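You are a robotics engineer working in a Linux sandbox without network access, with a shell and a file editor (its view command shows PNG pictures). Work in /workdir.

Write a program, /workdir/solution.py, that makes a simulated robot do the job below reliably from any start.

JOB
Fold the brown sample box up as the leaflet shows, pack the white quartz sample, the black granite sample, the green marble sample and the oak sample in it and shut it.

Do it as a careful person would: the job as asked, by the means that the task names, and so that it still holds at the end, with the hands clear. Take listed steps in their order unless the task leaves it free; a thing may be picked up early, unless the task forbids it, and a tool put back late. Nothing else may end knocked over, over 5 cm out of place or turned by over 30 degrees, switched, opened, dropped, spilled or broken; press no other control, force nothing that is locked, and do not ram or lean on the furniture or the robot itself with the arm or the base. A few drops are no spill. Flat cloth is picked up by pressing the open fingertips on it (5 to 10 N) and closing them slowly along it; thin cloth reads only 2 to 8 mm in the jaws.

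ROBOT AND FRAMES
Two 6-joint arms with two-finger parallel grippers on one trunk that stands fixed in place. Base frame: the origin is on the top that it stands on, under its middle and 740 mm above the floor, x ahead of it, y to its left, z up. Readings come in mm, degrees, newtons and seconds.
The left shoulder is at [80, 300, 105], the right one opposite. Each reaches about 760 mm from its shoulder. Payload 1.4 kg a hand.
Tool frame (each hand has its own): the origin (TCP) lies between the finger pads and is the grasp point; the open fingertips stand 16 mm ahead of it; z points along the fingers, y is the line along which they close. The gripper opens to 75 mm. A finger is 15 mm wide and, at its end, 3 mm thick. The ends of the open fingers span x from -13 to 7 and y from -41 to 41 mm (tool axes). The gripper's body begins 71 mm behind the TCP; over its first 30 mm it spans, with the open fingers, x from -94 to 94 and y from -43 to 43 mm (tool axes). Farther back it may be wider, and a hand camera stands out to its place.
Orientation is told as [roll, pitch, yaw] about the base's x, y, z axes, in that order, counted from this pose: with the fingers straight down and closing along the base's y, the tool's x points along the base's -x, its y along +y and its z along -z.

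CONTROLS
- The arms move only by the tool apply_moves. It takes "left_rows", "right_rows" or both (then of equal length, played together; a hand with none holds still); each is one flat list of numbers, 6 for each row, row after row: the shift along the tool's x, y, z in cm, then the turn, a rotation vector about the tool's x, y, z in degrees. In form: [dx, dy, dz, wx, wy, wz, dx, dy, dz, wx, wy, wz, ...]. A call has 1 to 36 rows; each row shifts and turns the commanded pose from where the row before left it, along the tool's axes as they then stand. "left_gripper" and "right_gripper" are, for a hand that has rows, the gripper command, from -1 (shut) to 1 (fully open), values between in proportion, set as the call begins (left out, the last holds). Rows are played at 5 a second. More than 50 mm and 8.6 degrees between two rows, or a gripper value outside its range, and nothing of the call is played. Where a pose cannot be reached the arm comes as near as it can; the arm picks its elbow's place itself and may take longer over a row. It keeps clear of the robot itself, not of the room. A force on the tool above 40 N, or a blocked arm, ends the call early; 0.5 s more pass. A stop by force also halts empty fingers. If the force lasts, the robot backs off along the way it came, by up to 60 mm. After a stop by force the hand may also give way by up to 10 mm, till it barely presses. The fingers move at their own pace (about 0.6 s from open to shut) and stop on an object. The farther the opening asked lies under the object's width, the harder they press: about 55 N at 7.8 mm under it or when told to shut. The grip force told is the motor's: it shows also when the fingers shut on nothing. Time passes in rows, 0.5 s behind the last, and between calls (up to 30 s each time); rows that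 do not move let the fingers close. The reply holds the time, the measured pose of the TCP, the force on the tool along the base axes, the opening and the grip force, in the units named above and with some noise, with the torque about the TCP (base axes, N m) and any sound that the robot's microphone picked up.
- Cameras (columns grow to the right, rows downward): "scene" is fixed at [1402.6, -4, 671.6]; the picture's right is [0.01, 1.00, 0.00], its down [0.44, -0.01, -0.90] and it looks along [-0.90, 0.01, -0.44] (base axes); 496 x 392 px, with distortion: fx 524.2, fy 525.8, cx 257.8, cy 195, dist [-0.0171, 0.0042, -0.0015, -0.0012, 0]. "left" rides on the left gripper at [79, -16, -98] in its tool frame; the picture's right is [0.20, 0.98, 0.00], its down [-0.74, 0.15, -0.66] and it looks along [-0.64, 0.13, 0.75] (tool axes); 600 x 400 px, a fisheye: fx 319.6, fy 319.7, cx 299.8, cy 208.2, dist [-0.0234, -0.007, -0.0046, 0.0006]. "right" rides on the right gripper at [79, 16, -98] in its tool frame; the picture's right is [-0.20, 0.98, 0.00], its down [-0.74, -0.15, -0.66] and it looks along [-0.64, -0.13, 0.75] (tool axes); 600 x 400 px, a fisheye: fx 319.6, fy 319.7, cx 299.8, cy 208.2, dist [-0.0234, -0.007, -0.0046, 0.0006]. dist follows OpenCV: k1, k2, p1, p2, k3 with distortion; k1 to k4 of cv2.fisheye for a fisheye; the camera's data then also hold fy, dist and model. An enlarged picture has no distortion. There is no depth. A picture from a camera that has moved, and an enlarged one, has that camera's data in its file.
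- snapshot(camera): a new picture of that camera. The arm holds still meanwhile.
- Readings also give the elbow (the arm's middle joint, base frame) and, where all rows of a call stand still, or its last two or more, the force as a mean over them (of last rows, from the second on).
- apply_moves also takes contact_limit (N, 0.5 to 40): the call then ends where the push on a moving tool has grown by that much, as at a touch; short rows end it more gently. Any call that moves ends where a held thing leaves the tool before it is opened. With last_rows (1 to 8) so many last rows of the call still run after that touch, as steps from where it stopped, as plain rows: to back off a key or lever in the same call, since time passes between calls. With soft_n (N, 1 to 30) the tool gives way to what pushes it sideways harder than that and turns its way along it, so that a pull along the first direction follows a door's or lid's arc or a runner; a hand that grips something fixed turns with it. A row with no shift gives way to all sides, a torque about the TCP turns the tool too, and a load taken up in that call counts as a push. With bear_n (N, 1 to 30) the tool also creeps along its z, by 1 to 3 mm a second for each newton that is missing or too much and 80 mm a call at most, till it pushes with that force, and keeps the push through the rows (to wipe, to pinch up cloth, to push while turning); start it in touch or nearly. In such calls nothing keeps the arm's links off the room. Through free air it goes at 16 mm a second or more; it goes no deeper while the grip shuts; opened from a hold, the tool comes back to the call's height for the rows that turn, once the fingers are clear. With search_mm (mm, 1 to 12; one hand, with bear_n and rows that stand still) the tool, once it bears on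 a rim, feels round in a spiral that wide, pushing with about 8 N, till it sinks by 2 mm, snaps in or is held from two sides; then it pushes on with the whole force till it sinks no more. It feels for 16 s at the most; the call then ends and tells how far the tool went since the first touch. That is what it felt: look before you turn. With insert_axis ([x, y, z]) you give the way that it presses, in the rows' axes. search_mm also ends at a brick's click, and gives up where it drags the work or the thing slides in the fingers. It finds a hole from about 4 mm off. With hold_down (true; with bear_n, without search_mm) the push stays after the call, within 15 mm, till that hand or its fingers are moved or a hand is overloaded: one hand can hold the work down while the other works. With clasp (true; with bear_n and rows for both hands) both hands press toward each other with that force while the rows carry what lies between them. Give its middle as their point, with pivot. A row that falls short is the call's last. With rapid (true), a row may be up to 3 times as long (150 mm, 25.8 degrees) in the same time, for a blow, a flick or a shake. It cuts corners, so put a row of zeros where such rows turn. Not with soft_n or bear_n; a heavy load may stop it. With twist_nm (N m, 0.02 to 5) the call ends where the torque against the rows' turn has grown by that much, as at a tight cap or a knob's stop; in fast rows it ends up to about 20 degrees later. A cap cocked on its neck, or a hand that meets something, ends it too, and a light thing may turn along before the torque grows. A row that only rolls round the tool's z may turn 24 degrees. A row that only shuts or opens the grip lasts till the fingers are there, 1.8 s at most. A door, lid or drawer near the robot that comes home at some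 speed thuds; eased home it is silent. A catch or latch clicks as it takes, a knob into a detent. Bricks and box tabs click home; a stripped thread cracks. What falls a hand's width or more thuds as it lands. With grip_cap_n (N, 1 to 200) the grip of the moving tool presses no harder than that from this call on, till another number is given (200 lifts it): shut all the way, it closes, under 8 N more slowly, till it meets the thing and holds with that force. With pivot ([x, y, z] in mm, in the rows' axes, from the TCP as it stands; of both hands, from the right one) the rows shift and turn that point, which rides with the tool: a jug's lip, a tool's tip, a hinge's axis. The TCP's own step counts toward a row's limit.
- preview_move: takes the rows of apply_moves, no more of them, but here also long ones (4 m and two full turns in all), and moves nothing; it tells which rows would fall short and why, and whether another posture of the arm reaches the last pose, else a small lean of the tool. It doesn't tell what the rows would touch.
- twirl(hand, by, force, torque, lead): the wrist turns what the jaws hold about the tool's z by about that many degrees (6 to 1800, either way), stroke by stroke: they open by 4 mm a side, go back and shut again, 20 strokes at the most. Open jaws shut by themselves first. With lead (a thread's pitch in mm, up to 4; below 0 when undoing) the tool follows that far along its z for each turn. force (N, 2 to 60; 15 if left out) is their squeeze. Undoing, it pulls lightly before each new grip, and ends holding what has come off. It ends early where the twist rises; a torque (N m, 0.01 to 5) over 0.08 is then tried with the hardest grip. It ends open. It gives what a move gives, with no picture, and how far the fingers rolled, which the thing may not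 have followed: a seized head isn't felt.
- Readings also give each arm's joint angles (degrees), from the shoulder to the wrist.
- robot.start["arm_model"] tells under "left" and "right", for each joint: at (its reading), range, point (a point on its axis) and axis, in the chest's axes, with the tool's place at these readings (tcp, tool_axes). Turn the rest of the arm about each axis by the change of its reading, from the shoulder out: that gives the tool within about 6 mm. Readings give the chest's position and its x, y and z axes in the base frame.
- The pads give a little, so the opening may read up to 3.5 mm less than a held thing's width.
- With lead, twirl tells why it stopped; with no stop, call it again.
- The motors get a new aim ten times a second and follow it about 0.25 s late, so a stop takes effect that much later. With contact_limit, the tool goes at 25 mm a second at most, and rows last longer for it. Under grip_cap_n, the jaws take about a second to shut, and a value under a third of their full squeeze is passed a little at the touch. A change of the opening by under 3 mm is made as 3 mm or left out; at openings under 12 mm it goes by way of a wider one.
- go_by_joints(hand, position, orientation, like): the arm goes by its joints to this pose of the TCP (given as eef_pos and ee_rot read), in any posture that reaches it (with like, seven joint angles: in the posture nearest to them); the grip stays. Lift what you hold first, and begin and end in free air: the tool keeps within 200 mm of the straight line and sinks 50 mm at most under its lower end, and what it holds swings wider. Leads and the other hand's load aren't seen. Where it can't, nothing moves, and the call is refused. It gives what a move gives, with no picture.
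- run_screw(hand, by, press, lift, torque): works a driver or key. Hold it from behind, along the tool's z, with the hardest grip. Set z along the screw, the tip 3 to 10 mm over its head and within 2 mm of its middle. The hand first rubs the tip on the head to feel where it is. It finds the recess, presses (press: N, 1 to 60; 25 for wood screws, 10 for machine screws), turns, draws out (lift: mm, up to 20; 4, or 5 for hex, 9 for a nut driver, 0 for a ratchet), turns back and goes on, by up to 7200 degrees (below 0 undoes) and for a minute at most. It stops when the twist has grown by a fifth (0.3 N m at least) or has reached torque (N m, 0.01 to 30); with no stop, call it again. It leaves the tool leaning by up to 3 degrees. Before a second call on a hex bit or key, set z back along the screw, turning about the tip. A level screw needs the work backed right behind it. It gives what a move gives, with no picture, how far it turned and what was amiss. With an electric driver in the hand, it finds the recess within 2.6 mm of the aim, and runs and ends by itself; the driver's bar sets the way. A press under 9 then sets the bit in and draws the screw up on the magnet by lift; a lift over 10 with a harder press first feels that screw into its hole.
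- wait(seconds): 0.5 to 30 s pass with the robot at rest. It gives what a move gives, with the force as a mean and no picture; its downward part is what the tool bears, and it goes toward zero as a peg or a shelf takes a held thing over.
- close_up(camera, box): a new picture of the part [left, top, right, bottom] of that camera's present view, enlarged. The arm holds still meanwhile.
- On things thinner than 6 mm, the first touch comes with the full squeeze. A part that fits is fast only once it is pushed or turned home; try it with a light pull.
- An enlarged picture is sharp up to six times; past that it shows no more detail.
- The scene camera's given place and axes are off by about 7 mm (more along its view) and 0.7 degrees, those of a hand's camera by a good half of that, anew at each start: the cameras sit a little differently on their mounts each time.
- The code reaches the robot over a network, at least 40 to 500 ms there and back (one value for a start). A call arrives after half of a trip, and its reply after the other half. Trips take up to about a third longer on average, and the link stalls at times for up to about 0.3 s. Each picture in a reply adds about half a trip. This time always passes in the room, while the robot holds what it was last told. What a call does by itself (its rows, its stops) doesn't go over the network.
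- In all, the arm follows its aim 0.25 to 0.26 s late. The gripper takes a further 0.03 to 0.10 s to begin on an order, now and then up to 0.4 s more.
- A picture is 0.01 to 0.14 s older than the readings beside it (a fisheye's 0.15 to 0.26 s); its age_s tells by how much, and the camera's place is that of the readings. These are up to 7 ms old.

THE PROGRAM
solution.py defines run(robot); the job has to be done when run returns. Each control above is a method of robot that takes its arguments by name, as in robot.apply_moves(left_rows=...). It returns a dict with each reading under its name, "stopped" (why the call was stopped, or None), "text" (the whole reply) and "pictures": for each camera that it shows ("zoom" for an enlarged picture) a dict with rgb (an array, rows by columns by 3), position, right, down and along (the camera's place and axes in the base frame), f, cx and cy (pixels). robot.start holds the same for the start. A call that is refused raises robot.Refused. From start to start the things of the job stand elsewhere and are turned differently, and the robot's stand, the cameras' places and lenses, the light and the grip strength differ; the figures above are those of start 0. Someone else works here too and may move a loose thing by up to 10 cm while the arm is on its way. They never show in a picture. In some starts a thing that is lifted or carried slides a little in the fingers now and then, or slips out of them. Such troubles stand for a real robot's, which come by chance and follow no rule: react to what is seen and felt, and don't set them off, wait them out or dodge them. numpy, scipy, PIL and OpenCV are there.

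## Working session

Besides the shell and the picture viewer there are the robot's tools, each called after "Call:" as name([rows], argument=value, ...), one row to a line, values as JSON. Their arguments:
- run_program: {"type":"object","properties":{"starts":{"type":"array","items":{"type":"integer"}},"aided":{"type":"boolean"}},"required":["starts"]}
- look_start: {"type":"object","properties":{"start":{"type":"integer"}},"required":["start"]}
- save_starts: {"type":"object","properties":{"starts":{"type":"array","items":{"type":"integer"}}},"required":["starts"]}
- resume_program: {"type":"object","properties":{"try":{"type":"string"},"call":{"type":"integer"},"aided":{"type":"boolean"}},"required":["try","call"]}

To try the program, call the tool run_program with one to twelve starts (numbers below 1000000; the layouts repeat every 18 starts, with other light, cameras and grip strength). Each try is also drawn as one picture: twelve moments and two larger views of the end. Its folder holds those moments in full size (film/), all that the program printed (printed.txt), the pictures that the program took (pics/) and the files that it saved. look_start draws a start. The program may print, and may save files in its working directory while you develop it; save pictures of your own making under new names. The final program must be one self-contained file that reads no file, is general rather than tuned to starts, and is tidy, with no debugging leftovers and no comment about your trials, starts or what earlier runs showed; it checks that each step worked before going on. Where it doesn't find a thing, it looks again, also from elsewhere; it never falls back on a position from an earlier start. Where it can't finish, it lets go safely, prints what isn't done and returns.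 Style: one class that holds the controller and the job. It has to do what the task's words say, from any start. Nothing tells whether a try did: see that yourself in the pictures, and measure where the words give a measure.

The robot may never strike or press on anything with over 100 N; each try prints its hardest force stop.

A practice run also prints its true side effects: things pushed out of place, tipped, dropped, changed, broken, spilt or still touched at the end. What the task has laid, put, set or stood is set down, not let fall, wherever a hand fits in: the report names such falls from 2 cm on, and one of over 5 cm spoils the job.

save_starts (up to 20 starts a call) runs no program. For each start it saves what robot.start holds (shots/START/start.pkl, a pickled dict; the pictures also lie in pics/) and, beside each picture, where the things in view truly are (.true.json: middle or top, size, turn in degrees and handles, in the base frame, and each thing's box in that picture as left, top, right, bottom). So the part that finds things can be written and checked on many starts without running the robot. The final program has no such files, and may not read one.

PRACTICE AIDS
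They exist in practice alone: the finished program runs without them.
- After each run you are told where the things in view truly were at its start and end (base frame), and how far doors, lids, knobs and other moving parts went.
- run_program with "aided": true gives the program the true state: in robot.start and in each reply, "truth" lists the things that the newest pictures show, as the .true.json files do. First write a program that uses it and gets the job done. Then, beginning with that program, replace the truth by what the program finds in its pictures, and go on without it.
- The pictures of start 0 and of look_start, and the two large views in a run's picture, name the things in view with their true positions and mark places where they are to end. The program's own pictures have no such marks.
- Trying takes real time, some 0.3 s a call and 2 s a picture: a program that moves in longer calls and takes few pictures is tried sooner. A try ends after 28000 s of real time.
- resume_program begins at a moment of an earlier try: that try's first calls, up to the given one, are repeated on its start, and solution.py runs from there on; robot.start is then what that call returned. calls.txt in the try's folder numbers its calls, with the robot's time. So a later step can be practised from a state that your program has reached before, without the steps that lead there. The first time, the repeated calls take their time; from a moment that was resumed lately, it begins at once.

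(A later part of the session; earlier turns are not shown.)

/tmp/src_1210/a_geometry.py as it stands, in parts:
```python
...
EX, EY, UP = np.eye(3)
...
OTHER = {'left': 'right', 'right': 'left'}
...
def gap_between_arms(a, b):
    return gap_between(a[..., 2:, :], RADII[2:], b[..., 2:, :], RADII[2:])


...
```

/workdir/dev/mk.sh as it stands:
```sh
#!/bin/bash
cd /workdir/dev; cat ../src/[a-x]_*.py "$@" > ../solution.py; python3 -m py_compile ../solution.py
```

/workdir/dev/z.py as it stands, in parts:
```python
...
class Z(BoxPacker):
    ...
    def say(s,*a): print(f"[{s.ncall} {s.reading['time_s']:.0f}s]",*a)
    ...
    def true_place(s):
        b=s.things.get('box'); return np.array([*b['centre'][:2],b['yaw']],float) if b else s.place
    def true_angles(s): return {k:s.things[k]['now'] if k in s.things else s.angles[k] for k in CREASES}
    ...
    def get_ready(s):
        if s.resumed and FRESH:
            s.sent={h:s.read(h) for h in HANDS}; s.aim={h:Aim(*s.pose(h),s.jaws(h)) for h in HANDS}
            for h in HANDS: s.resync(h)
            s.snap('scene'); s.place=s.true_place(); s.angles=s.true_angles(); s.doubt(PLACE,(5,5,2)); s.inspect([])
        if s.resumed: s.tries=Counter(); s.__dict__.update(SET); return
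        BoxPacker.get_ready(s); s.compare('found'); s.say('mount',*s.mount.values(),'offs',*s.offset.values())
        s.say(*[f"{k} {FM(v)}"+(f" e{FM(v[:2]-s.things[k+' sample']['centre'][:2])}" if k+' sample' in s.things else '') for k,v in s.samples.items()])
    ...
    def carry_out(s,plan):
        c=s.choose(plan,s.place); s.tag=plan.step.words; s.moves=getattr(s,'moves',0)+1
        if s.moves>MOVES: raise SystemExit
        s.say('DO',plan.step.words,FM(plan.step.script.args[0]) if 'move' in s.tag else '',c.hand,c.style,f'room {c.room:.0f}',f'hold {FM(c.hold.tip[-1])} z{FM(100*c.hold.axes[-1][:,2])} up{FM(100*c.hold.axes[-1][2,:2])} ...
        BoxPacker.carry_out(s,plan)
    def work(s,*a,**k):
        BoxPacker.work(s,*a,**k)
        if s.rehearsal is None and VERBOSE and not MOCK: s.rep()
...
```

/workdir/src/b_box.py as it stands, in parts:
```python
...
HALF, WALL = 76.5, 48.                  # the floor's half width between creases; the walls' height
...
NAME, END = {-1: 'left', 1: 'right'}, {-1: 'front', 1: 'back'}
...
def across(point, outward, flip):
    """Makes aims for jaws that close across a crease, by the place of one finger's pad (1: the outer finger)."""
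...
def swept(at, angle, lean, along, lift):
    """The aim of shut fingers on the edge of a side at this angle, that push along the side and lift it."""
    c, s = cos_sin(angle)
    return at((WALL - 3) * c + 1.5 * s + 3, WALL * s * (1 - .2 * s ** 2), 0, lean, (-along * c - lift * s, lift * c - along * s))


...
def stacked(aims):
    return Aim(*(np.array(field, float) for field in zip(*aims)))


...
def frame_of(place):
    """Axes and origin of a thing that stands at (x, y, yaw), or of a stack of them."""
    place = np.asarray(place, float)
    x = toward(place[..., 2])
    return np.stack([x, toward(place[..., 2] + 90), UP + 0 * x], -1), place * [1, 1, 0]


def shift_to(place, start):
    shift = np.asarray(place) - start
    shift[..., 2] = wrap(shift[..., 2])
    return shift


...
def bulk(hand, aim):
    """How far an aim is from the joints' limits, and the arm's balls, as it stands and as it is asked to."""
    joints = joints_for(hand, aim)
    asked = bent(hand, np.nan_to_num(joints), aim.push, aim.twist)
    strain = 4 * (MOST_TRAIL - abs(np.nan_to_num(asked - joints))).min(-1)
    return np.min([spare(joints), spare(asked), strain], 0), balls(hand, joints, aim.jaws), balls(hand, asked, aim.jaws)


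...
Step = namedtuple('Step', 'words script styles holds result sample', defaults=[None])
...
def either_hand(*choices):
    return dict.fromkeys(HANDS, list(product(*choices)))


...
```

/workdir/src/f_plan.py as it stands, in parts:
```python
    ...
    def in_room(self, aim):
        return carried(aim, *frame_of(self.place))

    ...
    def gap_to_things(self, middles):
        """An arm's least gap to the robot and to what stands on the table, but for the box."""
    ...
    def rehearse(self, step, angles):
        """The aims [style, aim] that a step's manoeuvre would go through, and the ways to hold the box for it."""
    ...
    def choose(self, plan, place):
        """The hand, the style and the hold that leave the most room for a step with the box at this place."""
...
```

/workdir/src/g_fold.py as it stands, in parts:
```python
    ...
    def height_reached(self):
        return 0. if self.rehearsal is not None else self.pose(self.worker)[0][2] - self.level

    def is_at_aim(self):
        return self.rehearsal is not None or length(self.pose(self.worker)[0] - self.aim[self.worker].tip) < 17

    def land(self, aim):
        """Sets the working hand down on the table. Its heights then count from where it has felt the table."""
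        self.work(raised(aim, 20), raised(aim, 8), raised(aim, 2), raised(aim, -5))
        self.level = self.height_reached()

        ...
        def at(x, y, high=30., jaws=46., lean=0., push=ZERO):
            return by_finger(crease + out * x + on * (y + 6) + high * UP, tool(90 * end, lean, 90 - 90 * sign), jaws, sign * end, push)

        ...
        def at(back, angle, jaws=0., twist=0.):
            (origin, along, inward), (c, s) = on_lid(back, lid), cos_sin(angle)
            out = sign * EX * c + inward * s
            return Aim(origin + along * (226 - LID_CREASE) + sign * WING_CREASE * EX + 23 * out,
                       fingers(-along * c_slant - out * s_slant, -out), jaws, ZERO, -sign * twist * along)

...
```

View /workdir/pics/tmp.png

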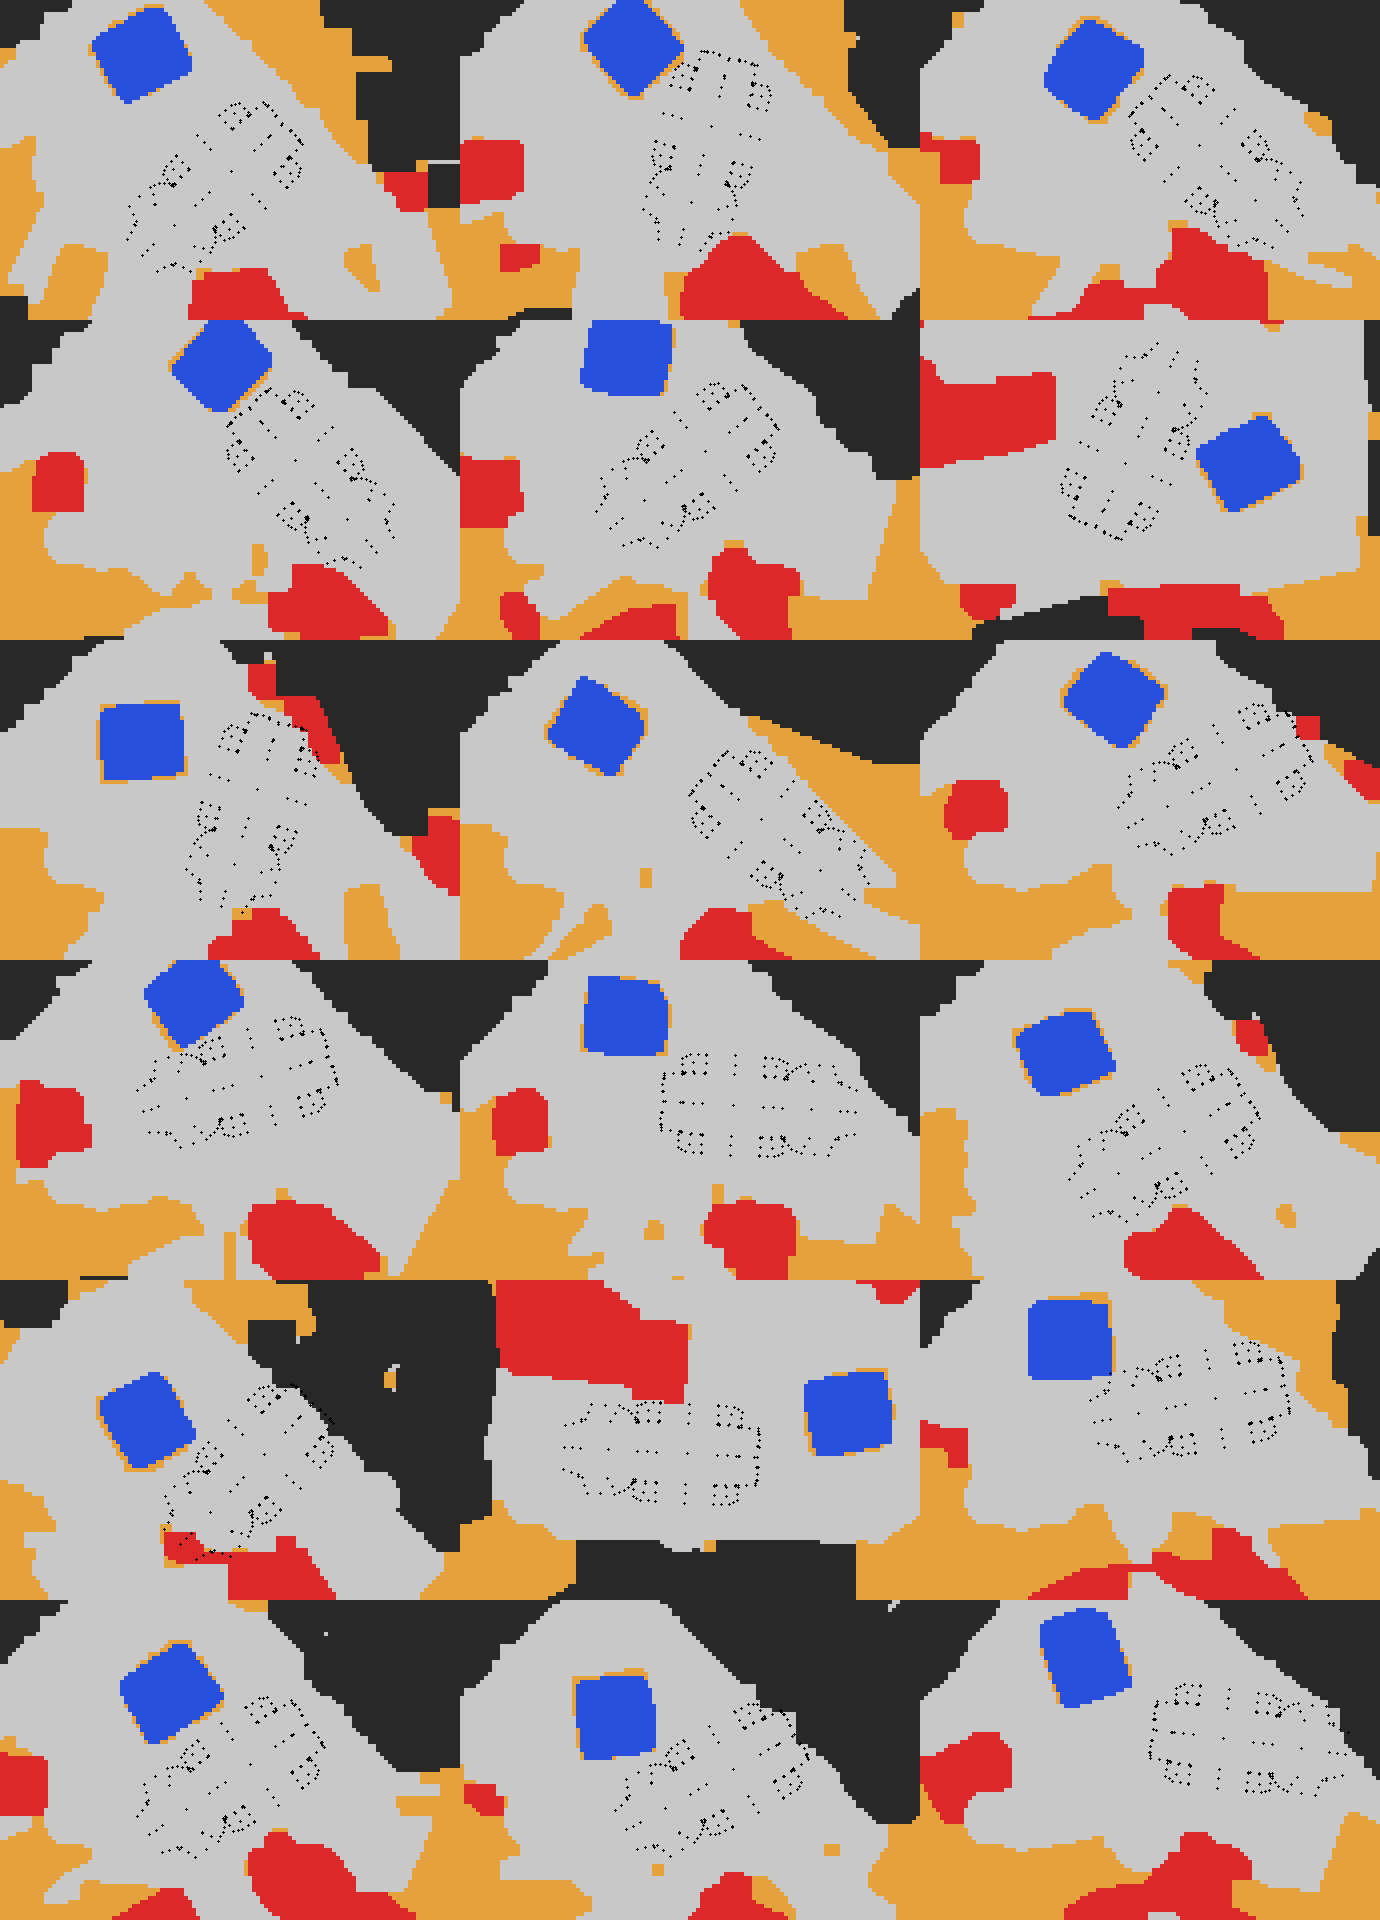

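Call:
run_program(starts=[0,2,4,10], aided=true)

```text
start 0: the program ran to its end; ended at 160 s after 61 calls; force stops 0; side effects: none; picture: runs/100_start0/film.png
truly, at the start (base frame, mm): brown sample box middle [181.0, -24.0, 2.0], turned 44.0 degrees; white quartz sample middle [527.0, 187.0, 14.0], turned -154.0 degrees; brown sample box inside top [179.0, -23.0, 3.0], turned 44.0 degrees; black granite sample middle [410.0, 230.0, 14.0], turned -154.0 degrees; green marble sample middle [458.0, 147.0, 14.0], turned -146.0 degrees; oak sample middle [479.0, 270.0, 14.0], turned -153.0 degrees; blue sample tray middle [469.0, 209.0, 6.0], turned -150.0 degrees; brown sample box inner wall middle [288.0, -136.0, 2.0], turned to 0.0 degrees (shut 90.0, open 0.0); brown sample box wall top middle [269.0, -116.0, 2.0], turned to -0.0 degrees (shut 90.0, open 0.0); brown sample box front wall middle [250.0, -97.0, 2.0], turned to -0.0 degrees (shut 90.0, open 0.0); brown sample box left front ear middle [179.0, -167.0, 2.0], turned to -0.0 degrees (shut 90.0, open 0.0); brown sample box right back ear middle [183.0, 118.0, 2.0], turned to 0.0 degrees (shut 90.0, open 0.0); brown sample box right front ear middle [324.0, -28.0, 2.0], turned to -0.0 degrees (shut 90.0, open 0.0); brown sample box right side middle [253.0, 46.0, 2.0], turned to -0.0 degrees (shut 90.0, open 0.0); brown sample box right lid wing middle [107.0, 182.0, 2.0], turned to 0.0 degrees (shut 90.0, open 0.0); brown sample box left side middle [108.0, -94.0, 2.0], turned to -0.0 degrees (shut 90.0, open 0.0)
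truly, at the end (base frame, mm): brown sample box middle [181.0, -23.0, 2.0], turned 44.0 degrees; white quartz sample middle [527.0, 187.0, 14.0], turned -154.0 degrees; brown sample box inside top [180.0, -21.0, 3.0], turned 44.0 degrees; black granite sample middle [410.0, 230.0, 14.0], turned -154.0 degrees; green marble sample middle [458.0, 147.0, 14.0], turned -146.0 degrees; oak sample middle [479.0, 270.0, 14.0], turned -153.0 degrees; brown sample box left side middle [109.0, -93.0, 2.0], turned to 0.0 degrees (shut 90.0, open 0.0); brown sample box left front ear middle [180.0, -166.0, 2.0], turned to 0.1 degrees (shut 90.0, open 0.0); brown sample box left back ear middle [39.0, -21.0, 2.0], turned to 0.1 degrees (shut 90.0, open 0.0); brown sample box front wall middle [251.0, -95.0, 2.0], turned to 0.0 degrees (shut 90.0, open 0.0); brown sample box wall top middle [271.0, -115.0, 2.0], turned to -0.0 degrees (shut 90.0, open 0.0); brown sample box back wall middle [111.0, 50.0, 2.0], turned to -0.0 degrees (shut 90.0, open 0.0); brown sample box inner wall middle [289.0, -134.0, 2.0], turned to -0.0 degrees (shut 90.0, open 0.0); brown sample box right side middle [254.0, 47.0, 2.0], turned to 0.1 degrees (shut 90.0, open 0.0); brown sample box right front ear middle [325.0, -26.0, 2.0], turned to 0.0 degrees (shut 90.0, open 0.0); brown sample box left lid wing middle [-22.0, 58.0, 2.0], turned to -0.0 degrees (shut 90.0, open 0.0)
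truly, parts that move: brown sample box inner wall turns from 90 (shut) to 0 (open) degrees: 0 at the start, 0 to 0 on the way, -0 at the end; brown sample box wall top turns from 90 (shut) to 0 (open) degrees: -0 at the start, -0 to -0 on the way, -0 at the end; brown sample box front wall turns from 90 (shut) to 0 (open) degrees: -0 at the start, -0 to -0 on the way, 0 at the end; brown sample box left front ear turns from 90 (shut) to 0 (open) degrees: -0 at the start, -0 to 0.1 on the way, 0.1 at the end; brown sample box right back ear turns from 90 (shut) to 0 (open) degrees: 0 at the start, 0 to 0 on the way, 0 at the end; brown sample box right front ear turns from 90 (shut) to 0 (open) degrees: -0 at the start, -0 to -0 on the way, 0 at the end; brown sample box right side turns from 90 (shut) to 0 (open) degrees: -0 at the start, -0 to 0.1 on the way, 0.1 at the end; brown sample box right lid wing turns from 90 (shut) to 0 (open) degrees: 0 at the start, 0 to 0 on the way, 0 at the end
END {'fold the left side up': 1} after fold the left side up

start 2: the program ran to its end; ended at 148 s after 56 calls; force stops 0; side effects: none; picture: runs/100_start2/film.png
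truly, at the start (base frame, mm): brown sample box middle [234.0, -144.0, 2.0], turned 136.0 degrees; white quartz sample middle [487.0, 121.0, 14.0], turned -131.0 degrees; brown sample box inside top [233.0, -146.0, 3.0], turned 136.0 degrees; black granite sample middle [363.0, 115.0, 14.0], turned -131.0 degrees; green marble sample middle [439.0, 57.0, 14.0], turned -123.0 degrees; oak sample middle [411.0, 179.0, 14.0], turned -130.0 degrees; brown sample box left side middle [306.0, -215.0, 2.0], turned to -0.0 degrees (shut 90.0, open 0.0); brown sample box left front ear middle [377.0, -142.0, 2.0], turned to -0.0 degrees (shut 90.0, open 0.0); brown sample box left back ear middle [235.0, -286.0, 2.0], turned to 0.0 degrees (shut 90.0, open 0.0); blue sample tray middle [425.0, 118.0, 6.0], turned -127.0 degrees; brown sample box front wall middle [304.0, -72.0, 2.0], turned to -0.0 degrees (shut 90.0, open 0.0); brown sample box left lid wing middle [159.0, -350.0, 2.0], turned to 0.0 degrees (shut 90.0, open 0.0); brown sample box back wall middle [163.0, -216.0, 2.0], turned to -0.0 degrees (shut 90.0, open 0.0); brown sample box wall top middle [323.0, -53.0, 2.0], turned to -0.0 degrees (shut 90.0, open 0.0); brown sample box inner wall middle [342.0, -34.0, 2.0], turned to 0.0 degrees (shut 90.0, open 0.0); red t-shirt middle [184.0, 496.0, 34.0], its own corners (two of the hem, then the upper outer ends) [[221.0, 501.0, 1.0], [173.0, 468.0, 1.0], [140.0, 406.0, 1.0], [189.0, 562.0, 1.0]], the middle of its top edge [157.0, 474.0, 60.0], 17% lying open
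truly, at the end (base frame, mm): brown sample box middle [234.0, -145.0, 2.0], turned 135.0 degrees; white quartz sample middle [487.0, 121.0, 14.0], turned -131.0 degrees; brown sample box inside top [233.0, -146.0, 3.0], turned 135.0 degrees; black granite sample middle [363.0, 115.0, 14.0], turned -131.0 degrees; green marble sample middle [439.0, 57.0, 14.0], turned -123.0 degrees; oak sample middle [411.0, 179.0, 14.0], turned -130.0 degrees; brown sample box left side middle [292.0, -202.0, 25.0], turned to 78.9 degrees (shut 90.0, open 0.0); brown sample box left back ear middle [222.0, -273.0, 25.0], turned to -0.1 degrees (shut 90.0, open 0.0); brown sample box left front ear middle [364.0, -129.0, 25.0], turned to -0.0 degrees (shut 90.0, open 0.0); brown sample box front wall middle [305.0, -73.0, 2.0], turned to 0.0 degrees (shut 90.0, open 0.0); brown sample box back wall middle [163.0, -217.0, 2.0], turned to 0.0 degrees (shut 90.0, open 0.0); brown sample box wall top middle [324.0, -53.0, 2.0], turned to -0.0 degrees (shut 90.0, open 0.0); brown sample box right side middle [162.0, -74.0, 2.0], turned to 0.0 degrees (shut 90.0, open 0.0); brown sample box inner wall middle [343.0, -34.0, 2.0], turned to -0.0 degrees (shut 90.0, open 0.0); brown sample box right back ear middle [92.0, -146.0, 2.0], turned to 0.0 degrees (shut 90.0, open 0.0); brown sample box right front ear middle [234.0, -1.0, 2.0], turned to 0.0 degrees (shut 90.0, open 0.0)
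truly, parts that move: brown sample box left side turns from 90 (shut) to 0 (open) degrees: -0 at the start, -0 to 134 on the way, 78.9 at the end; brown sample box left front ear turns from 90 (shut) to 0 (open) degrees: -0 at the start, -0 to 0.1 on the way, -0 at the end; brown sample box left back ear turns from 90 (shut) to 0 (open) degrees: 0 at the start, -0.1 to 0.1 on the way, -0.1 at the end; brown sample box front wall turns from 90 (shut) to 0 (open) degrees: -0 at the start, -0 to -0 on the way, 0 at the end; brown sample box left lid wing turns from 90 (shut) to 0 (open) degrees: 0 at the start, 0 to 0 on the way, 0 at the end; brown sample box back wall turns from 90 (shut) to 0 (open) degrees: -0 at the start, -0 to 0.1 on the way, 0 at the end; brown sample box wall top turns from 90 (shut) to 0 (open) degrees: -0 at the start, -0 to -0 on the way, -0 at the end; brown sample box inner wall turns from 90 (shut) to 0 (open) degrees: 0 at the start, 0 to 0 on the way, -0 at the end
END {'fold the left side up': 1} after fold the left side up

start 4: the program ran to its end; ended at 127 s after 61 calls; force stops 0; side effects: none; picture: runs/100_start4/film.png
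truly, at the start (base frame, mm): brown sample box middle [270.0, -59.0, 2.0], turned 39.0 degrees; white quartz sample middle [480.0, 184.0, 14.0], turned -15.0 degrees; brown sample box inside top [269.0, -58.0, 3.0], turned 39.0 degrees; black granite sample middle [541.0, 75.0, 14.0], turned -15.0 degrees; green marble sample middle [559.0, 169.0, 14.0], turned -7.0 degrees; oak sample middle [463.0, 89.0, 14.0], turned -14.0 degrees; brown sample box inner wall middle [367.0, -180.0, 2.0], turned to 0.0 degrees (shut 90.0, open 0.0); brown sample box wall top middle [350.0, -159.0, 2.0], turned to -0.0 degrees (shut 90.0, open 0.0); brown sample box left front ear middle [255.0, -202.0, 2.0], turned to -0.0 degrees (shut 90.0, open 0.0); brown sample box front wall middle [333.0, -137.0, 2.0], turned to -0.0 degrees (shut 90.0, open 0.0); blue sample tray middle [511.0, 129.0, 6.0], turned -11.0 degrees; brown sample box right front ear middle [412.0, -76.0, 2.0], turned to -0.0 degrees (shut 90.0, open 0.0); brown sample box right lid wing middle [215.0, 153.0, 2.0], turned to 0.0 degrees (shut 90.0, open 0.0); brown sample box right back ear middle [285.0, 82.0, 2.0], turned to 0.0 degrees (shut 90.0, open 0.0); brown sample box left side middle [191.0, -122.0, 2.0], turned to -0.0 degrees (shut 90.0, open 0.0); red t-shirt middle [184.0, 496.0, 34.0], its own corners (two of the hem, then the upper outer ends) [[221.0, 501.0, 1.0], [173.0, 468.0, 1.0], [140.0, 406.0, 1.0], [189.0, 562.0, 1.0]], the middle of its top edge [157.0, 474.0, 60.0], 17% lying open
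truly, at the end (base frame, mm): brown sample box middle [273.0, -56.0, 2.0], turned 39.0 degrees; white quartz sample middle [480.0, 184.0, 14.0], turned -15.0 degrees; brown sample box inside top [272.0, -55.0, 3.0], turned 39.0 degrees; black granite sample middle [541.0, 75.0, 14.0], turned -15.0 degrees; green marble sample middle [559.0, 169.0, 14.0], turned -7.0 degrees; oak sample middle [463.0, 89.0, 14.0], turned -14.0 degrees; brown sample box left side middle [194.0, -119.0, 2.0], turned to 1.0 degrees (shut 90.0, open 0.0); brown sample box left front ear middle [259.0, -199.0, 2.0], turned to 0.1 degrees (shut 90.0, open 0.0); brown sample box left back ear middle [132.0, -41.0, 2.0], turned to 0.2 degrees (shut 90.0, open 0.0); brown sample box front wall middle [336.0, -135.0, 2.0], turned to 0.0 degrees (shut 90.0, open 0.0); brown sample box wall top middle [353.0, -156.0, 2.0], turned to -0.0 degrees (shut 90.0, open 0.0); brown sample box back wall middle [210.0, 22.0, 2.0], turned to 0.0 degrees (shut 90.0, open 0.0); brown sample box inner wall middle [370.0, -177.0, 2.0], turned to -0.0 degrees (shut 90.0, open 0.0); red t-shirt middle [184.0, 496.0, 34.0], its own corners (two of the hem, then the upper outer ends) [[221.0, 501.0, 1.0], [173.0, 468.0, 1.0], [140.0, 406.0, 1.0], [189.0, 562.0, 1.0]], the middle of its top edge [157.0, 474.0, 60.0], 17% lying open; brown sample box left lid wing middle [77.0, 42.0, 2.0], turned to -0.0 degrees (shut 90.0, open 0.0); brown sample box right side middle [351.0, 7.0, 2.0], turned to 0.1 degrees (shut 90.0, open 0.0)
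truly, parts that move: brown sample box inner wall turns from 90 (shut) to 0 (open) degrees: 0 at the start, 0 to 0 on the way, -0 at the end; brown sample box wall top turns from 90 (shut) to 0 (open) degrees: -0 at the start, -0 to -0 on the way, -0 at the end; brown sample box left front ear turns from 90 (shut) to 0 (open) degrees: -0 at the start, -0 to 0.1 on the way, 0.1 at the end; brown sample box front wall turns from 90 (shut) to 0 (open) degrees: -0 at the start, -0 to 0.1 on the way, 0 at the end; brown sample box right front ear turns from 90 (shut) to 0 (open) degrees: -0 at the start, -0 to -0 on the way, -0 at the end; brown sample box right lid wing turns from 90 (shut) to 0 (open) degrees: 0 at the start, 0 to 0 on the way, 0 at the end; brown sample box right back ear turns from 90 (shut) to 0 (open) degrees: 0 at the start, 0 to 0.1 on the way, 0.1 at the end; brown sample box left side turns from 90 (shut) to 0 (open) degrees: -0 at the start, -0 to 1 on the way, 1 at the end
END {'fold the left side up': 1} after fold the left side up

start 10: the program ran to its end; ended at 137 s after 52 calls; force stops 0; side effects: none; picture: runs/100_start10/film.png
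truly, at the start (base frame, mm): brown sample box middle [245.0, -124.0, 2.0], turned 178.0 degrees; white quartz sample middle [502.0, 89.0, 14.0], turned 172.0 degrees; brown sample box inside top [245.0, -126.0, 3.0], turned 178.0 degrees; black granite sample middle [429.0, 191.0, 14.0], turned 172.0 degrees; green marble sample middle [422.0, 95.0, 14.0], turned 180.0 degrees; oak sample middle [509.0, 185.0, 14.0], turned 173.0 degrees; brown sample box left lid wing middle [327.0, -327.0, 2.0], turned to 0.0 degrees (shut 90.0, open 0.0); brown sample box left back ear middle [341.0, -228.0, 2.0], turned to 0.0 degrees (shut 90.0, open 0.0); brown sample box lid middle [237.0, -320.0, 2.0], turned to 0.0 degrees (shut 90.0, open 0.0); blue sample tray middle [465.0, 140.0, 6.0], turned 176.0 degrees; brown sample box back wall middle [241.0, -225.0, 2.0], turned to -0.0 degrees (shut 90.0, open 0.0); brown sample box left side middle [345.0, -128.0, 2.0], turned to -0.0 degrees (shut 90.0, open 0.0); brown sample box lid flap middle [233.0, -411.0, 2.0], turned to 0.0 degrees (shut 90.0, open 0.0); red t-shirt middle [184.0, 425.0, 34.0], its own corners (two of the hem, then the upper outer ends) [[221.0, 431.0, 1.0], [173.0, 397.0, 1.0], [140.0, 336.0, 1.0], [189.0, 491.0, 1.0]], the middle of its top edge [157.0, 403.0, 60.0], 17% lying open; brown sample box right lid wing middle [146.0, -320.0, 2.0], turned to 0.0 degrees (shut 90.0, open 0.0); brown sample box right back ear middle [140.0, -220.0, 2.0], turned to 0.0 degrees (shut 90.0, open 0.0)
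truly, at the end (base frame, mm): brown sample box middle [251.0, -124.0, 2.0], turned 178.0 degrees; white quartz sample middle [502.0, 89.0, 14.0], turned 172.0 degrees; brown sample box inside top [251.0, -126.0, 3.0], turned 178.0 degrees; black granite sample middle [429.0, 191.0, 14.0], turned 172.0 degrees; green marble sample middle [422.0, 95.0, 14.0], turned 180.0 degrees; oak sample middle [509.0, 185.0, 14.0], turned 173.0 degrees; brown sample box left side middle [331.0, -127.0, 25.0], turned to 79.9 degrees (shut 90.0, open 0.0); brown sample box left front ear middle [336.0, -25.0, 25.0], turned to -1.2 degrees (shut 90.0, open 0.0); brown sample box left back ear middle [328.0, -227.0, 25.0], turned to -1.2 degrees (shut 90.0, open 0.0); brown sample box front wall middle [255.0, -23.0, 2.0], turned to 0.0 degrees (shut 90.0, open 0.0); brown sample box back wall middle [246.0, -225.0, 2.0], turned to 0.0 degrees (shut 90.0, open 0.0); brown sample box wall top middle [256.0, 4.0, 2.0], turned to -0.0 degrees (shut 90.0, open 0.0); brown sample box right side middle [150.0, -120.0, 2.0], turned to 0.2 degrees (shut 90.0, open 0.0); brown sample box inner wall middle [257.0, 31.0, 2.0], turned to -0.0 degrees (shut 90.0, open 0.0); brown sample box right front ear middle [154.0, -17.0, 2.0], turned to -0.0 degrees (shut 90.0, open 0.0); brown sample box right back ear middle [146.0, -220.0, 2.0], turned to 0.2 degrees (shut 90.0, open 0.0)
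truly, parts that move: brown sample box left lid wing turns from 90 (shut) to 0 (open) degrees: 0 at the start, 0 to 0 on the way, 0 at the end; brown sample box left back ear turns from 90 (shut) to 0 (open) degrees: 0 at the start, -2.3 to 0 on the way, -1.2 at the end; brown sample box lid turns from 90 (shut) to 0 (open) degrees: 0 at the start, 0 to 0 on the way, 0 at the end; brown sample box back wall turns from 90 (shut) to 0 (open) degrees: -0 at the start, -0 to 0.1 on the way, 0 at the end; brown sample box left side turns from 90 (shut) to 0 (open) degrees: -0 at the start, -0 to 135.6 on the way, 79.9 at the end; brown sample box lid flap turns from 90 (shut) to 0 (open) degrees: 0 at the start, 0 to 0 on the way, 0 at the end; brown sample box right lid wing turns from 90 (shut) to 0 (open) degrees: 0 at the start, 0 to 0 on the way, 0 at the end; brown sample box right back ear turns from 90 (shut) to 0 (open) degrees: 0 at the start, 0 to 0.2 on the way, 0.2 at the end
END {'fold the left side up': 1} after fold the left side up
```

```bash
cd /workdir; for s in 0 4 2 10; do echo == $s; sed -n 3,75p runs/100_start$s/log.txt | cut -c1-170 | head -$([ $s = 0 -o $s = 4 ] && echo 24 || echo 22); done
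```

```text
== 0
[29 87s] white quartz 530,180,27 e3,-7 black granite 416,226,27 e6,-4 green marble 460,142,30 e2,-5 oak 486,266,27 e7,-4
[29 87s] STEP fold the left side up 2 cpu 28
[29 87s] DO fold the left side up  right (-1, -45) room 25 hold 25,-40,2 z-44,0,-90 up-0,-44
[32 95s] track at 181,-24,44 err 0,-2,-1 s0.63/326 l0.34/159
[35 107s] track at 181,-24,44 err 1,-2,-1 r0.45/182
[36 110s]    -137,-46,66 e-0,-1,1 F0,0,-1 op0 H-0,0,-12 | | box 1,2,1
[37 112s]    -136,-46,0 e0,-1,5 F0,-0,-6 op0 H-0,0,-12 | | box 1,2,1
[38 114s]    -123,-48,1 e2,-3,1 F8,1,-2 op0 H-5,0,-12 | | box 1,2,1
[39 116s]    -66,-27,41 e53,18,16 F1,-0,0 op0 H-6,0,-12 | | box 1,2,1
[40 118s]    -137,-46,30 e-1,-1,-0 F0,0,1 op0 H-0,0,-12 | | box 1,2,1
[41 120s]    -137,-44,1 e-0,1,6 F2,-0,-8 op0 H-0,0,-12 | | box 1,2,1
[42 122s]    -122,-45,2 e3,-0,1 F8,1,-3 op0 H-5,0,-12 | | box 1,2,1
[43 124s]    -64,-27,42 e55,18,17 F1,-0,0 op0 H-6,0,-12 | | box 1,2,1
[44 126s]    -136,-45,32 e1,0,1 F-0,-0,-1 op0 H-0,0,-12 | | box 1,2,1
[45 128s]    -136,-44,0 e0,1,4 F0,-0,-5 op0 H-0,0,-12 | | box 1,2,1
[46 130s]    -123,-47,1 e2,-2,1 F8,1,-3 op0 H-5,0,-12 | | box 1,2,1
[47 132s]    -65,-27,41 e53,18,17 F1,-0,-0 op0 H-5,0,-12 | | box 1,2,1
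[48 134s]    -136,-46,30 e1,-1,0 F-0,0,-0 op0 H-0,0,-12 | | box 1,2,1
[49 136s]    -137,-44,1 e-0,1,7 F2,-1,-9 op0 H-0,0,-12 | | box 1,2,1
[50 138s]    -122,-46,2 e3,-1,1 F8,1,-2 op0 H-5,0,-12 | | box 1,2,1
[51 140s]    -65,-26,43 e54,19,17 F1,-0,0 op0 H-5,0,-12 | | box 1,2,1
[52 142s]    -136,-45,32 e0,0,1 F-0,0,-1 op0 H-0,0,-12 | | box 1,2,1
Trying to fold the left side up: the side slips off the finger.
[61 158s] track at 181,-23,44 err 1,-2,-0 s0.63/331 r0.47/234
== 4
[29 68s] white quartz 486,187,75 e6,3 black granite 550,73,72 e9,-2 green marble 570,171,81 e11,2 oak 468,95,75 e5,6
[29 68s] STEP fold the left side up 2 cpu 27
[29 68s] DO fold the left side up  right (-1, 45) room 22 hold 25,40,2 z-62,0,-79 up-0,-62
[32 74s] track at 270,-59,39 err 5,-0,-0 s0.57/236 l0.35/156
[35 84s] track at 270,-59,39 err 5,-1,-0 r0.47/146
[36 86s]    -136,45,66 e0,-0,1 F0,-0,-1 op0 H-0,0,-12 | | box -4,4,0
[37 87s]    -136,45,1 e1,-0,6 F0,-1,-6 op0 H-0,0,-12 | | box -4,4,0
[38 89s]    -123,47,2 e2,2,0 F8,-0,-2 op0 H-5,0,-12 | | box -4,4,0
[39 91s]    -60,62,43 e58,17,18 F0,0,1 op0 H-5,0,-12 | | box -4,4,0
[40 93s]    -136,44,32 e1,-1,1 F-0,0,-0 op0 H-0,0,-12 | | box -4,4,0
[41 94s]    -136,46,2 e1,1,5 F1,-1,-6 op0 H-0,0,-12 | | box -4,4,0
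[42 96s]    -122,48,2 e3,3,2 F8,-1,-3 op0 H-5,0,-12 | | box -3,5,0
[43 98s]    -62,63,42 e56,18,18 F1,-0,0 op0 H-5,0,-12 | | box -3,5,0
[44 99s]    -134,44,31 e2,-1,0 F-0,0,-0 op0 H-0,0,-12 | | box -3,5,0
[45 101s]    -136,46,2 e0,1,7 F0,-1,-6 op0 H-0,0,-12 | | box -3,5,0
[46 102s]    -122,47,1 e3,2,-0 F8,-0,-2 op0 H-5,0,-12 | | box -3,5,0
[47 104s]    -62,62,45 e57,17,19 F1,-0,-1 op0 H-5,0,-12 | | box -3,5,0
[48 106s]    -135,43,34 e1,-2,2 F-0,0,-2 op0 H-0,0,-12 | | box -3,5,0
[49 107s]    -136,46,2 e0,1,5 F1,-1,-6 op0 H-0,0,-12 | | box -3,5,0
[50 109s]    -121,49,2 e3,4,2 F8,-1,-3 op0 H-5,0,-12 | | box -2,4,0
[51 111s]    -62,63,42 e56,18,18 F1,-0,1 op0 H-6,0,-12 | | box -2,4,0
[52 113s]    -135,44,30 e1,-1,-0 F-0,0,1 op0 H-0,0,-12 | | box -2,4,0
Trying to fold the left side up: the side slips off the finger.
[61 126s] track at 273,-56,39 err 5,-1,-0 s0.58/233 r0.52/304
== 2
[29 82s] white quartz 493,131,45 e6,10 black granite 371,117,48 e8,2 green marble 447,59,60 e8,2 oak 417,189,51 e6,10
[29 82s] STEP fold the left side up 2 cpu 27
[29 82s] DO fold the left side up  right (1, 0) room 32 hold 25,0,2 z-44,44,-79 up-0,62
[33 92s] track at 234,-144,136 err 8,1,-0 s0.59/298 l0.35/162
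[36 101s] track at 234,-145,136 err 9,2,-0 r0.40/154
[37 103s]    -138,3,66 e-1,3,1 F0,-0,-1 op0 H-1,0,-13 | | box 5,8,0
[38 104s]    -138,-1,1 e-2,-1,6 F-0,0,-4 op0 H-1,0,-13 | | box 5,8,0
[39 106s]    -122,-0,2 e2,-0,0 F8,0,-3 op0 H-5,0,-12 | | box 6,7,0
[40 108s]    -71,18,29 e47,18,4 F1,-1,1 op0 H-6,0,-12 | | box 5,8,0
[41 110s]    -136,0,31 e1,0,0 F-0,0,0 op0 H-0,0,-12 | | box 5,8,0
[42 112s]    -138,-1,1 e-2,-1,5 F0,0,-3 op0 H-0,0,-12 | | box 5,8,0
[43 113s]    -122,-1,2 e2,-1,2 F8,0,-4 op0 H-5,0,-12 | | box 5,8,0
[44 115s]    -79,10,29 e39,10,5 F2,0,-1 op0 H-6,1,-12 | LS=4 | box 5,8,0
[45 117s]    -137,0,30 e-0,0,0 F-0,0,-0 op0 H-1,0,-12 | | box 5,8,0
[46 118s]    -138,-2,1 e-1,-2,6 F-0,0,-4 op0 H-1,0,-13 | | box 5,8,0
[47 120s]    -123,-1,2 e1,-1,0 F8,-0,-3 op0 H-5,1,-12 | | box 5,8,0
[48 122s]    -116,0,24 e3,0,-1 F9,-0,1 op0 H-6,1,-12 | LS=31 | box 5,8,-1
[49 124s]    -104,0,38 e-1,0,1 F7,-0,-2 op0 H-4,1,-12 | LS=54 | box 5,8,-1
[50 127s]    -49,1,32 e2,1,1 F4,-0,-3 op0 H-3,1,-12 | LS=134 | box 5,8,-1
[52 137s]    -107,2,81 e-1,2,-0 F0,-0,0 op0 H-1,0,-12 | LS=79 | box 5,8,-1
[56 147s] track at 234,-145,135 err 10,2,1 s0.58/281 r0.42/272
[56 147s] measure True 2 s0.58/281 r0.44/272 LS 78
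== 10
[29 80s] white quartz 501,91,84 e-1,2 black granite 433,199,78 e4,8 green marble 425,97,0 e3,2 oak 511,189,78 e2,4
[29 80s] STEP fold the left side up 2 cpu 27
[29 80s] DO fold the left side up  right (1, 0) room 23 hold 25,0,2 z-44,44,-79 up-0,62
[33 90s] track at 245,-124,178 err 2,-1,-1 s0.55/273 l0.34/170
[36 99s] track at 245,-125,178 err -2,-1,-1 r0.37/154
[37 101s]    -136,-2,65 e0,-2,0 F-0,0,-0 op0 H-2,1,-14 | | box -1,-1,1
[38 102s]    -137,-1,-0 e-0,-1,5 F-0,0,-2 op0 H-2,1,-14 | | box -1,-1,1
[39 104s]    -121,-3,-1 e3,-3,-0 F8,1,-2 op0 H-7,1,-13 | | box -2,-2,1
[40 106s]    -66,13,27 e53,13,3 F2,-0,1 op0 H-7,1,-13 | LS=3 | box -4,-2,1
[41 108s]    -136,-1,31 e0,-1,1 F-0,0,-1 op0 H-1,0,-13 | | box -7,-2,1
[42 109s]    -138,-1,-1 e-1,-1,5 F-0,0,-2 op0 H-1,0,-13 | | box -7,-2,1
[43 111s]    -126,-3,-0 e-1,-3,0 F8,1,-2 op0 H-5,0,-12 | | box -7,-2,1
[44 113s]    -120,-2,22 e-1,-2,-2 F10,0,1 op0 H-6,0,-12 | LS=30 | box -7,-2,1
[45 115s]    -108,-2,37 e-4,-2,2 F7,0,-2 op0 H-4,0,-12 | LS=54 | box -7,-2,1
[46 117s]    -51,-0,30 e-1,-0,1 F5,-0,-2 op0 H-3,0,-12 | LS=135 | box -7,-2,1
[48 127s]    -105,-2,77 e2,-2,-2 F-0,0,1 op0 H-1,0,-13 | LS=80 | box -7,-2,1
[52 136s] track at 251,-124,178 err -2,-2,-1 s0.56/255 r0.47/279
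[52 136s] measure True 2 s0.56/256 r0.47/278 LS 78
[52 136s] inspect at 251,-124,178 err -2,-2,-1 s0.56/256 r0.47/278 LS 78/80
[52 136s] STEP fold the right side up 1 cpu 33
[52 136s] END cpu 33
```

```bash
cd /workdir; grep -h "DO\|T back" runs/099_start*/log.txt | cut -c1-150; cat > dev/e54.py <<'E'
VERBOSE=False; STAY=True; MOVES=999
TRIALS=[(l0,l1,D,N,slow) for slow in (1,0) for D,N in ((4,8.5),(12,8.5),(8,5)) for l0,l1 in ((-5,5),(-5,-5),(-12,0),(-12,-12),(-20,-8))]
class Z(Z):
    def trial(s,sign,flip,y):
        name=f'{NAME[sign]} side'; at=across(sign*HALF*EX+y*EY,sign*EX,flip)
        s.work(at(60,65,0))
        if s.rehearsal is not None: return s.work(at(60,0,0,5),at(48,0,0,-5,(-8.5,-4)),at(48,10,0,5,(-8,2)))
        bias=shift_to(s.place,s.true_place()); B=frame_of(s.place)[0]
        for l0,l1,D,N,slow in TRIALS:
            s.level=0.; A=stacked([s.in_room(at(WALL+12,5,0,l)) for l in (l0,l1)]); r,st,_=bulk(s.worker,A)
            if r.min()<2 or s.gap_to_things(st).min()<2 or gap_between_arms(st,bulk(OTHER[s.worker],s.holding)[1]).min()<3: continue
            s.work(at(WALL+12,30,0,l0),still=2); s.place=s.true_place()+bias
            s.land(at(WALL+12,0,0,l0)); o=[f'set {s.true_angles()[name]:.1f} lvl {s.level:.1f}']
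            s.work(at(WALL+12,0,0,l0,(0,-D)),at(WALL+2,0,0,l0,(-N/2-D/4,-D)),at(WALL,0,0,l0,(-N,-D))); o.append(f'z {s.height_reached():.1f}')
            s.work(at(WALL,0,0,l0,(-N,-2))); o.append(f'{s.height_reached():.1f} |'); best=0
            for a in (2,4,6,8,11) if slow else (8,):
                s.work(swept(at,a,l0+(l1-l0)*min(a/8,1),N,a*.31),mm=4); t=s.true_angles()[name]; o.append(f'{t:.1f}/{s.height_reached():.0f}')
                if not s.is_at_aim() or t>11: break
            s.say('T',l0,l1,D,N,slow,*o,'HELD' if s.is_at_aim() else '')
            s.work(at(WALL,14,0,l0,(-2,0)),at(WALL+12,30,0,l0),mm=9)
        s.work(at(60,65,0))
    def run(s):
        s.get_ready()
        plans=[s.rehearse(Step('trial',partial(s.trial,-1),either_hand((-1,),(-45,0,45)),partial(presses,[(25,y) for y in (0,-40,40)],12),{}),s.angles)]
        s.carry_out(max(plans,key=lambda p:s.choose(p,s.place).room))
E
dev/mk.sh z.py e54.py
```

```text
[29 81s] DO trial  right (90, 0) room 40 hold 25,-30,2 z-31,31,-90 up-0,44
[67 141s] T back -5 -15 4 set 1.0 lvl 0.9 max 7.0  -46,6,21
[76 152s] T back -5 5 4 set 0.0 lvl 0.8 max 9.3  -48,4,23
[83 161s] T back 0 12 4 set 0.0 lvl 0.7 max 5.8  -46,5,14
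[91 172s] T back 10 10 4 set 0.6 lvl 1.2 max 4.9  -45,6,28
[152 264s] T back -5 -15 12 set 1.0 lvl 0.6 max 7.8  -46,3,14
[163 278s] T back -5 5 12 set 0.8 lvl 0.6 max 11.7  -53,4,35
[169 287s] T back 0 12 12 set 0.0 lvl 0.6 max 5.1  -45,2,5
[177 299s] T back 10 10 12 set 0.7 lvl 1.1 max 5.5  -46,1,29
[29 80s] DO trial  right (90, -45) room 37 hold 25,30,2 z-44,0,-90 up-31,31
[66 138s] T back -5 -15 4 set 0.6 lvl -1.1 max 7.4  -42,-1,5
[75 149s] T back -5 5 4 set 0.4 lvl -1.1 max 10.1  -44,-0,23
[81 157s] T back 0 12 4 set 0.0 lvl -1.4 max 5.0  -45,2,2
[87 166s] T back 10 10 4 set 0.8 lvl -1.0 max 4.6  -42,1,6
[130 234s] T back -5 -15 12 set 0.7 lvl -0.2 max 8.6  -40,4,-3
[137 244s] T back -5 5 12 set 0.0 lvl -0.8 max 7.9  -44,2,7
[143 254s] T back 0 12 12 set 0.1 lvl -1.2 max 5.7  -45,4,1
[149 263s] T back 10 10 12 set 0.4 lvl -0.9 max 1.2  -16,-2,-7
[29 81s] DO trial  left (-90, 0) room 22 hold -25,30,2 z15,15,-98 up-15,-15
[68 141s] T back -5 -15 4 set 0.8 lvl 1.1 max 6.6  -41,1,13
[79 154s] T back -5 5 4 set 0.3 lvl 1.2 max 11.3  -47,1,38
[86 162s] T back 0 12 4 set 0.0 lvl 0.7 max 5.7  -42,-0,13
[95 174s] T back 10 10 4 set 0.6 lvl 0.9 max 6.8  -40,2,30
[152 259s] T back -5 -15 12 set 0.8 lvl 1.2 max 6.8  -43,2,13
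[161 270s] T back -5 5 12 set 0.3 lvl 1.1 max 9.8  -44,-1,22
[167 279s] T back 0 12 12 set 0.0 lvl 1.0 max 6.0  -40,1,-1
[173 288s] T back 10 10 12 set 0.6 lvl 0.4 max 2.2  -37,1,20
```

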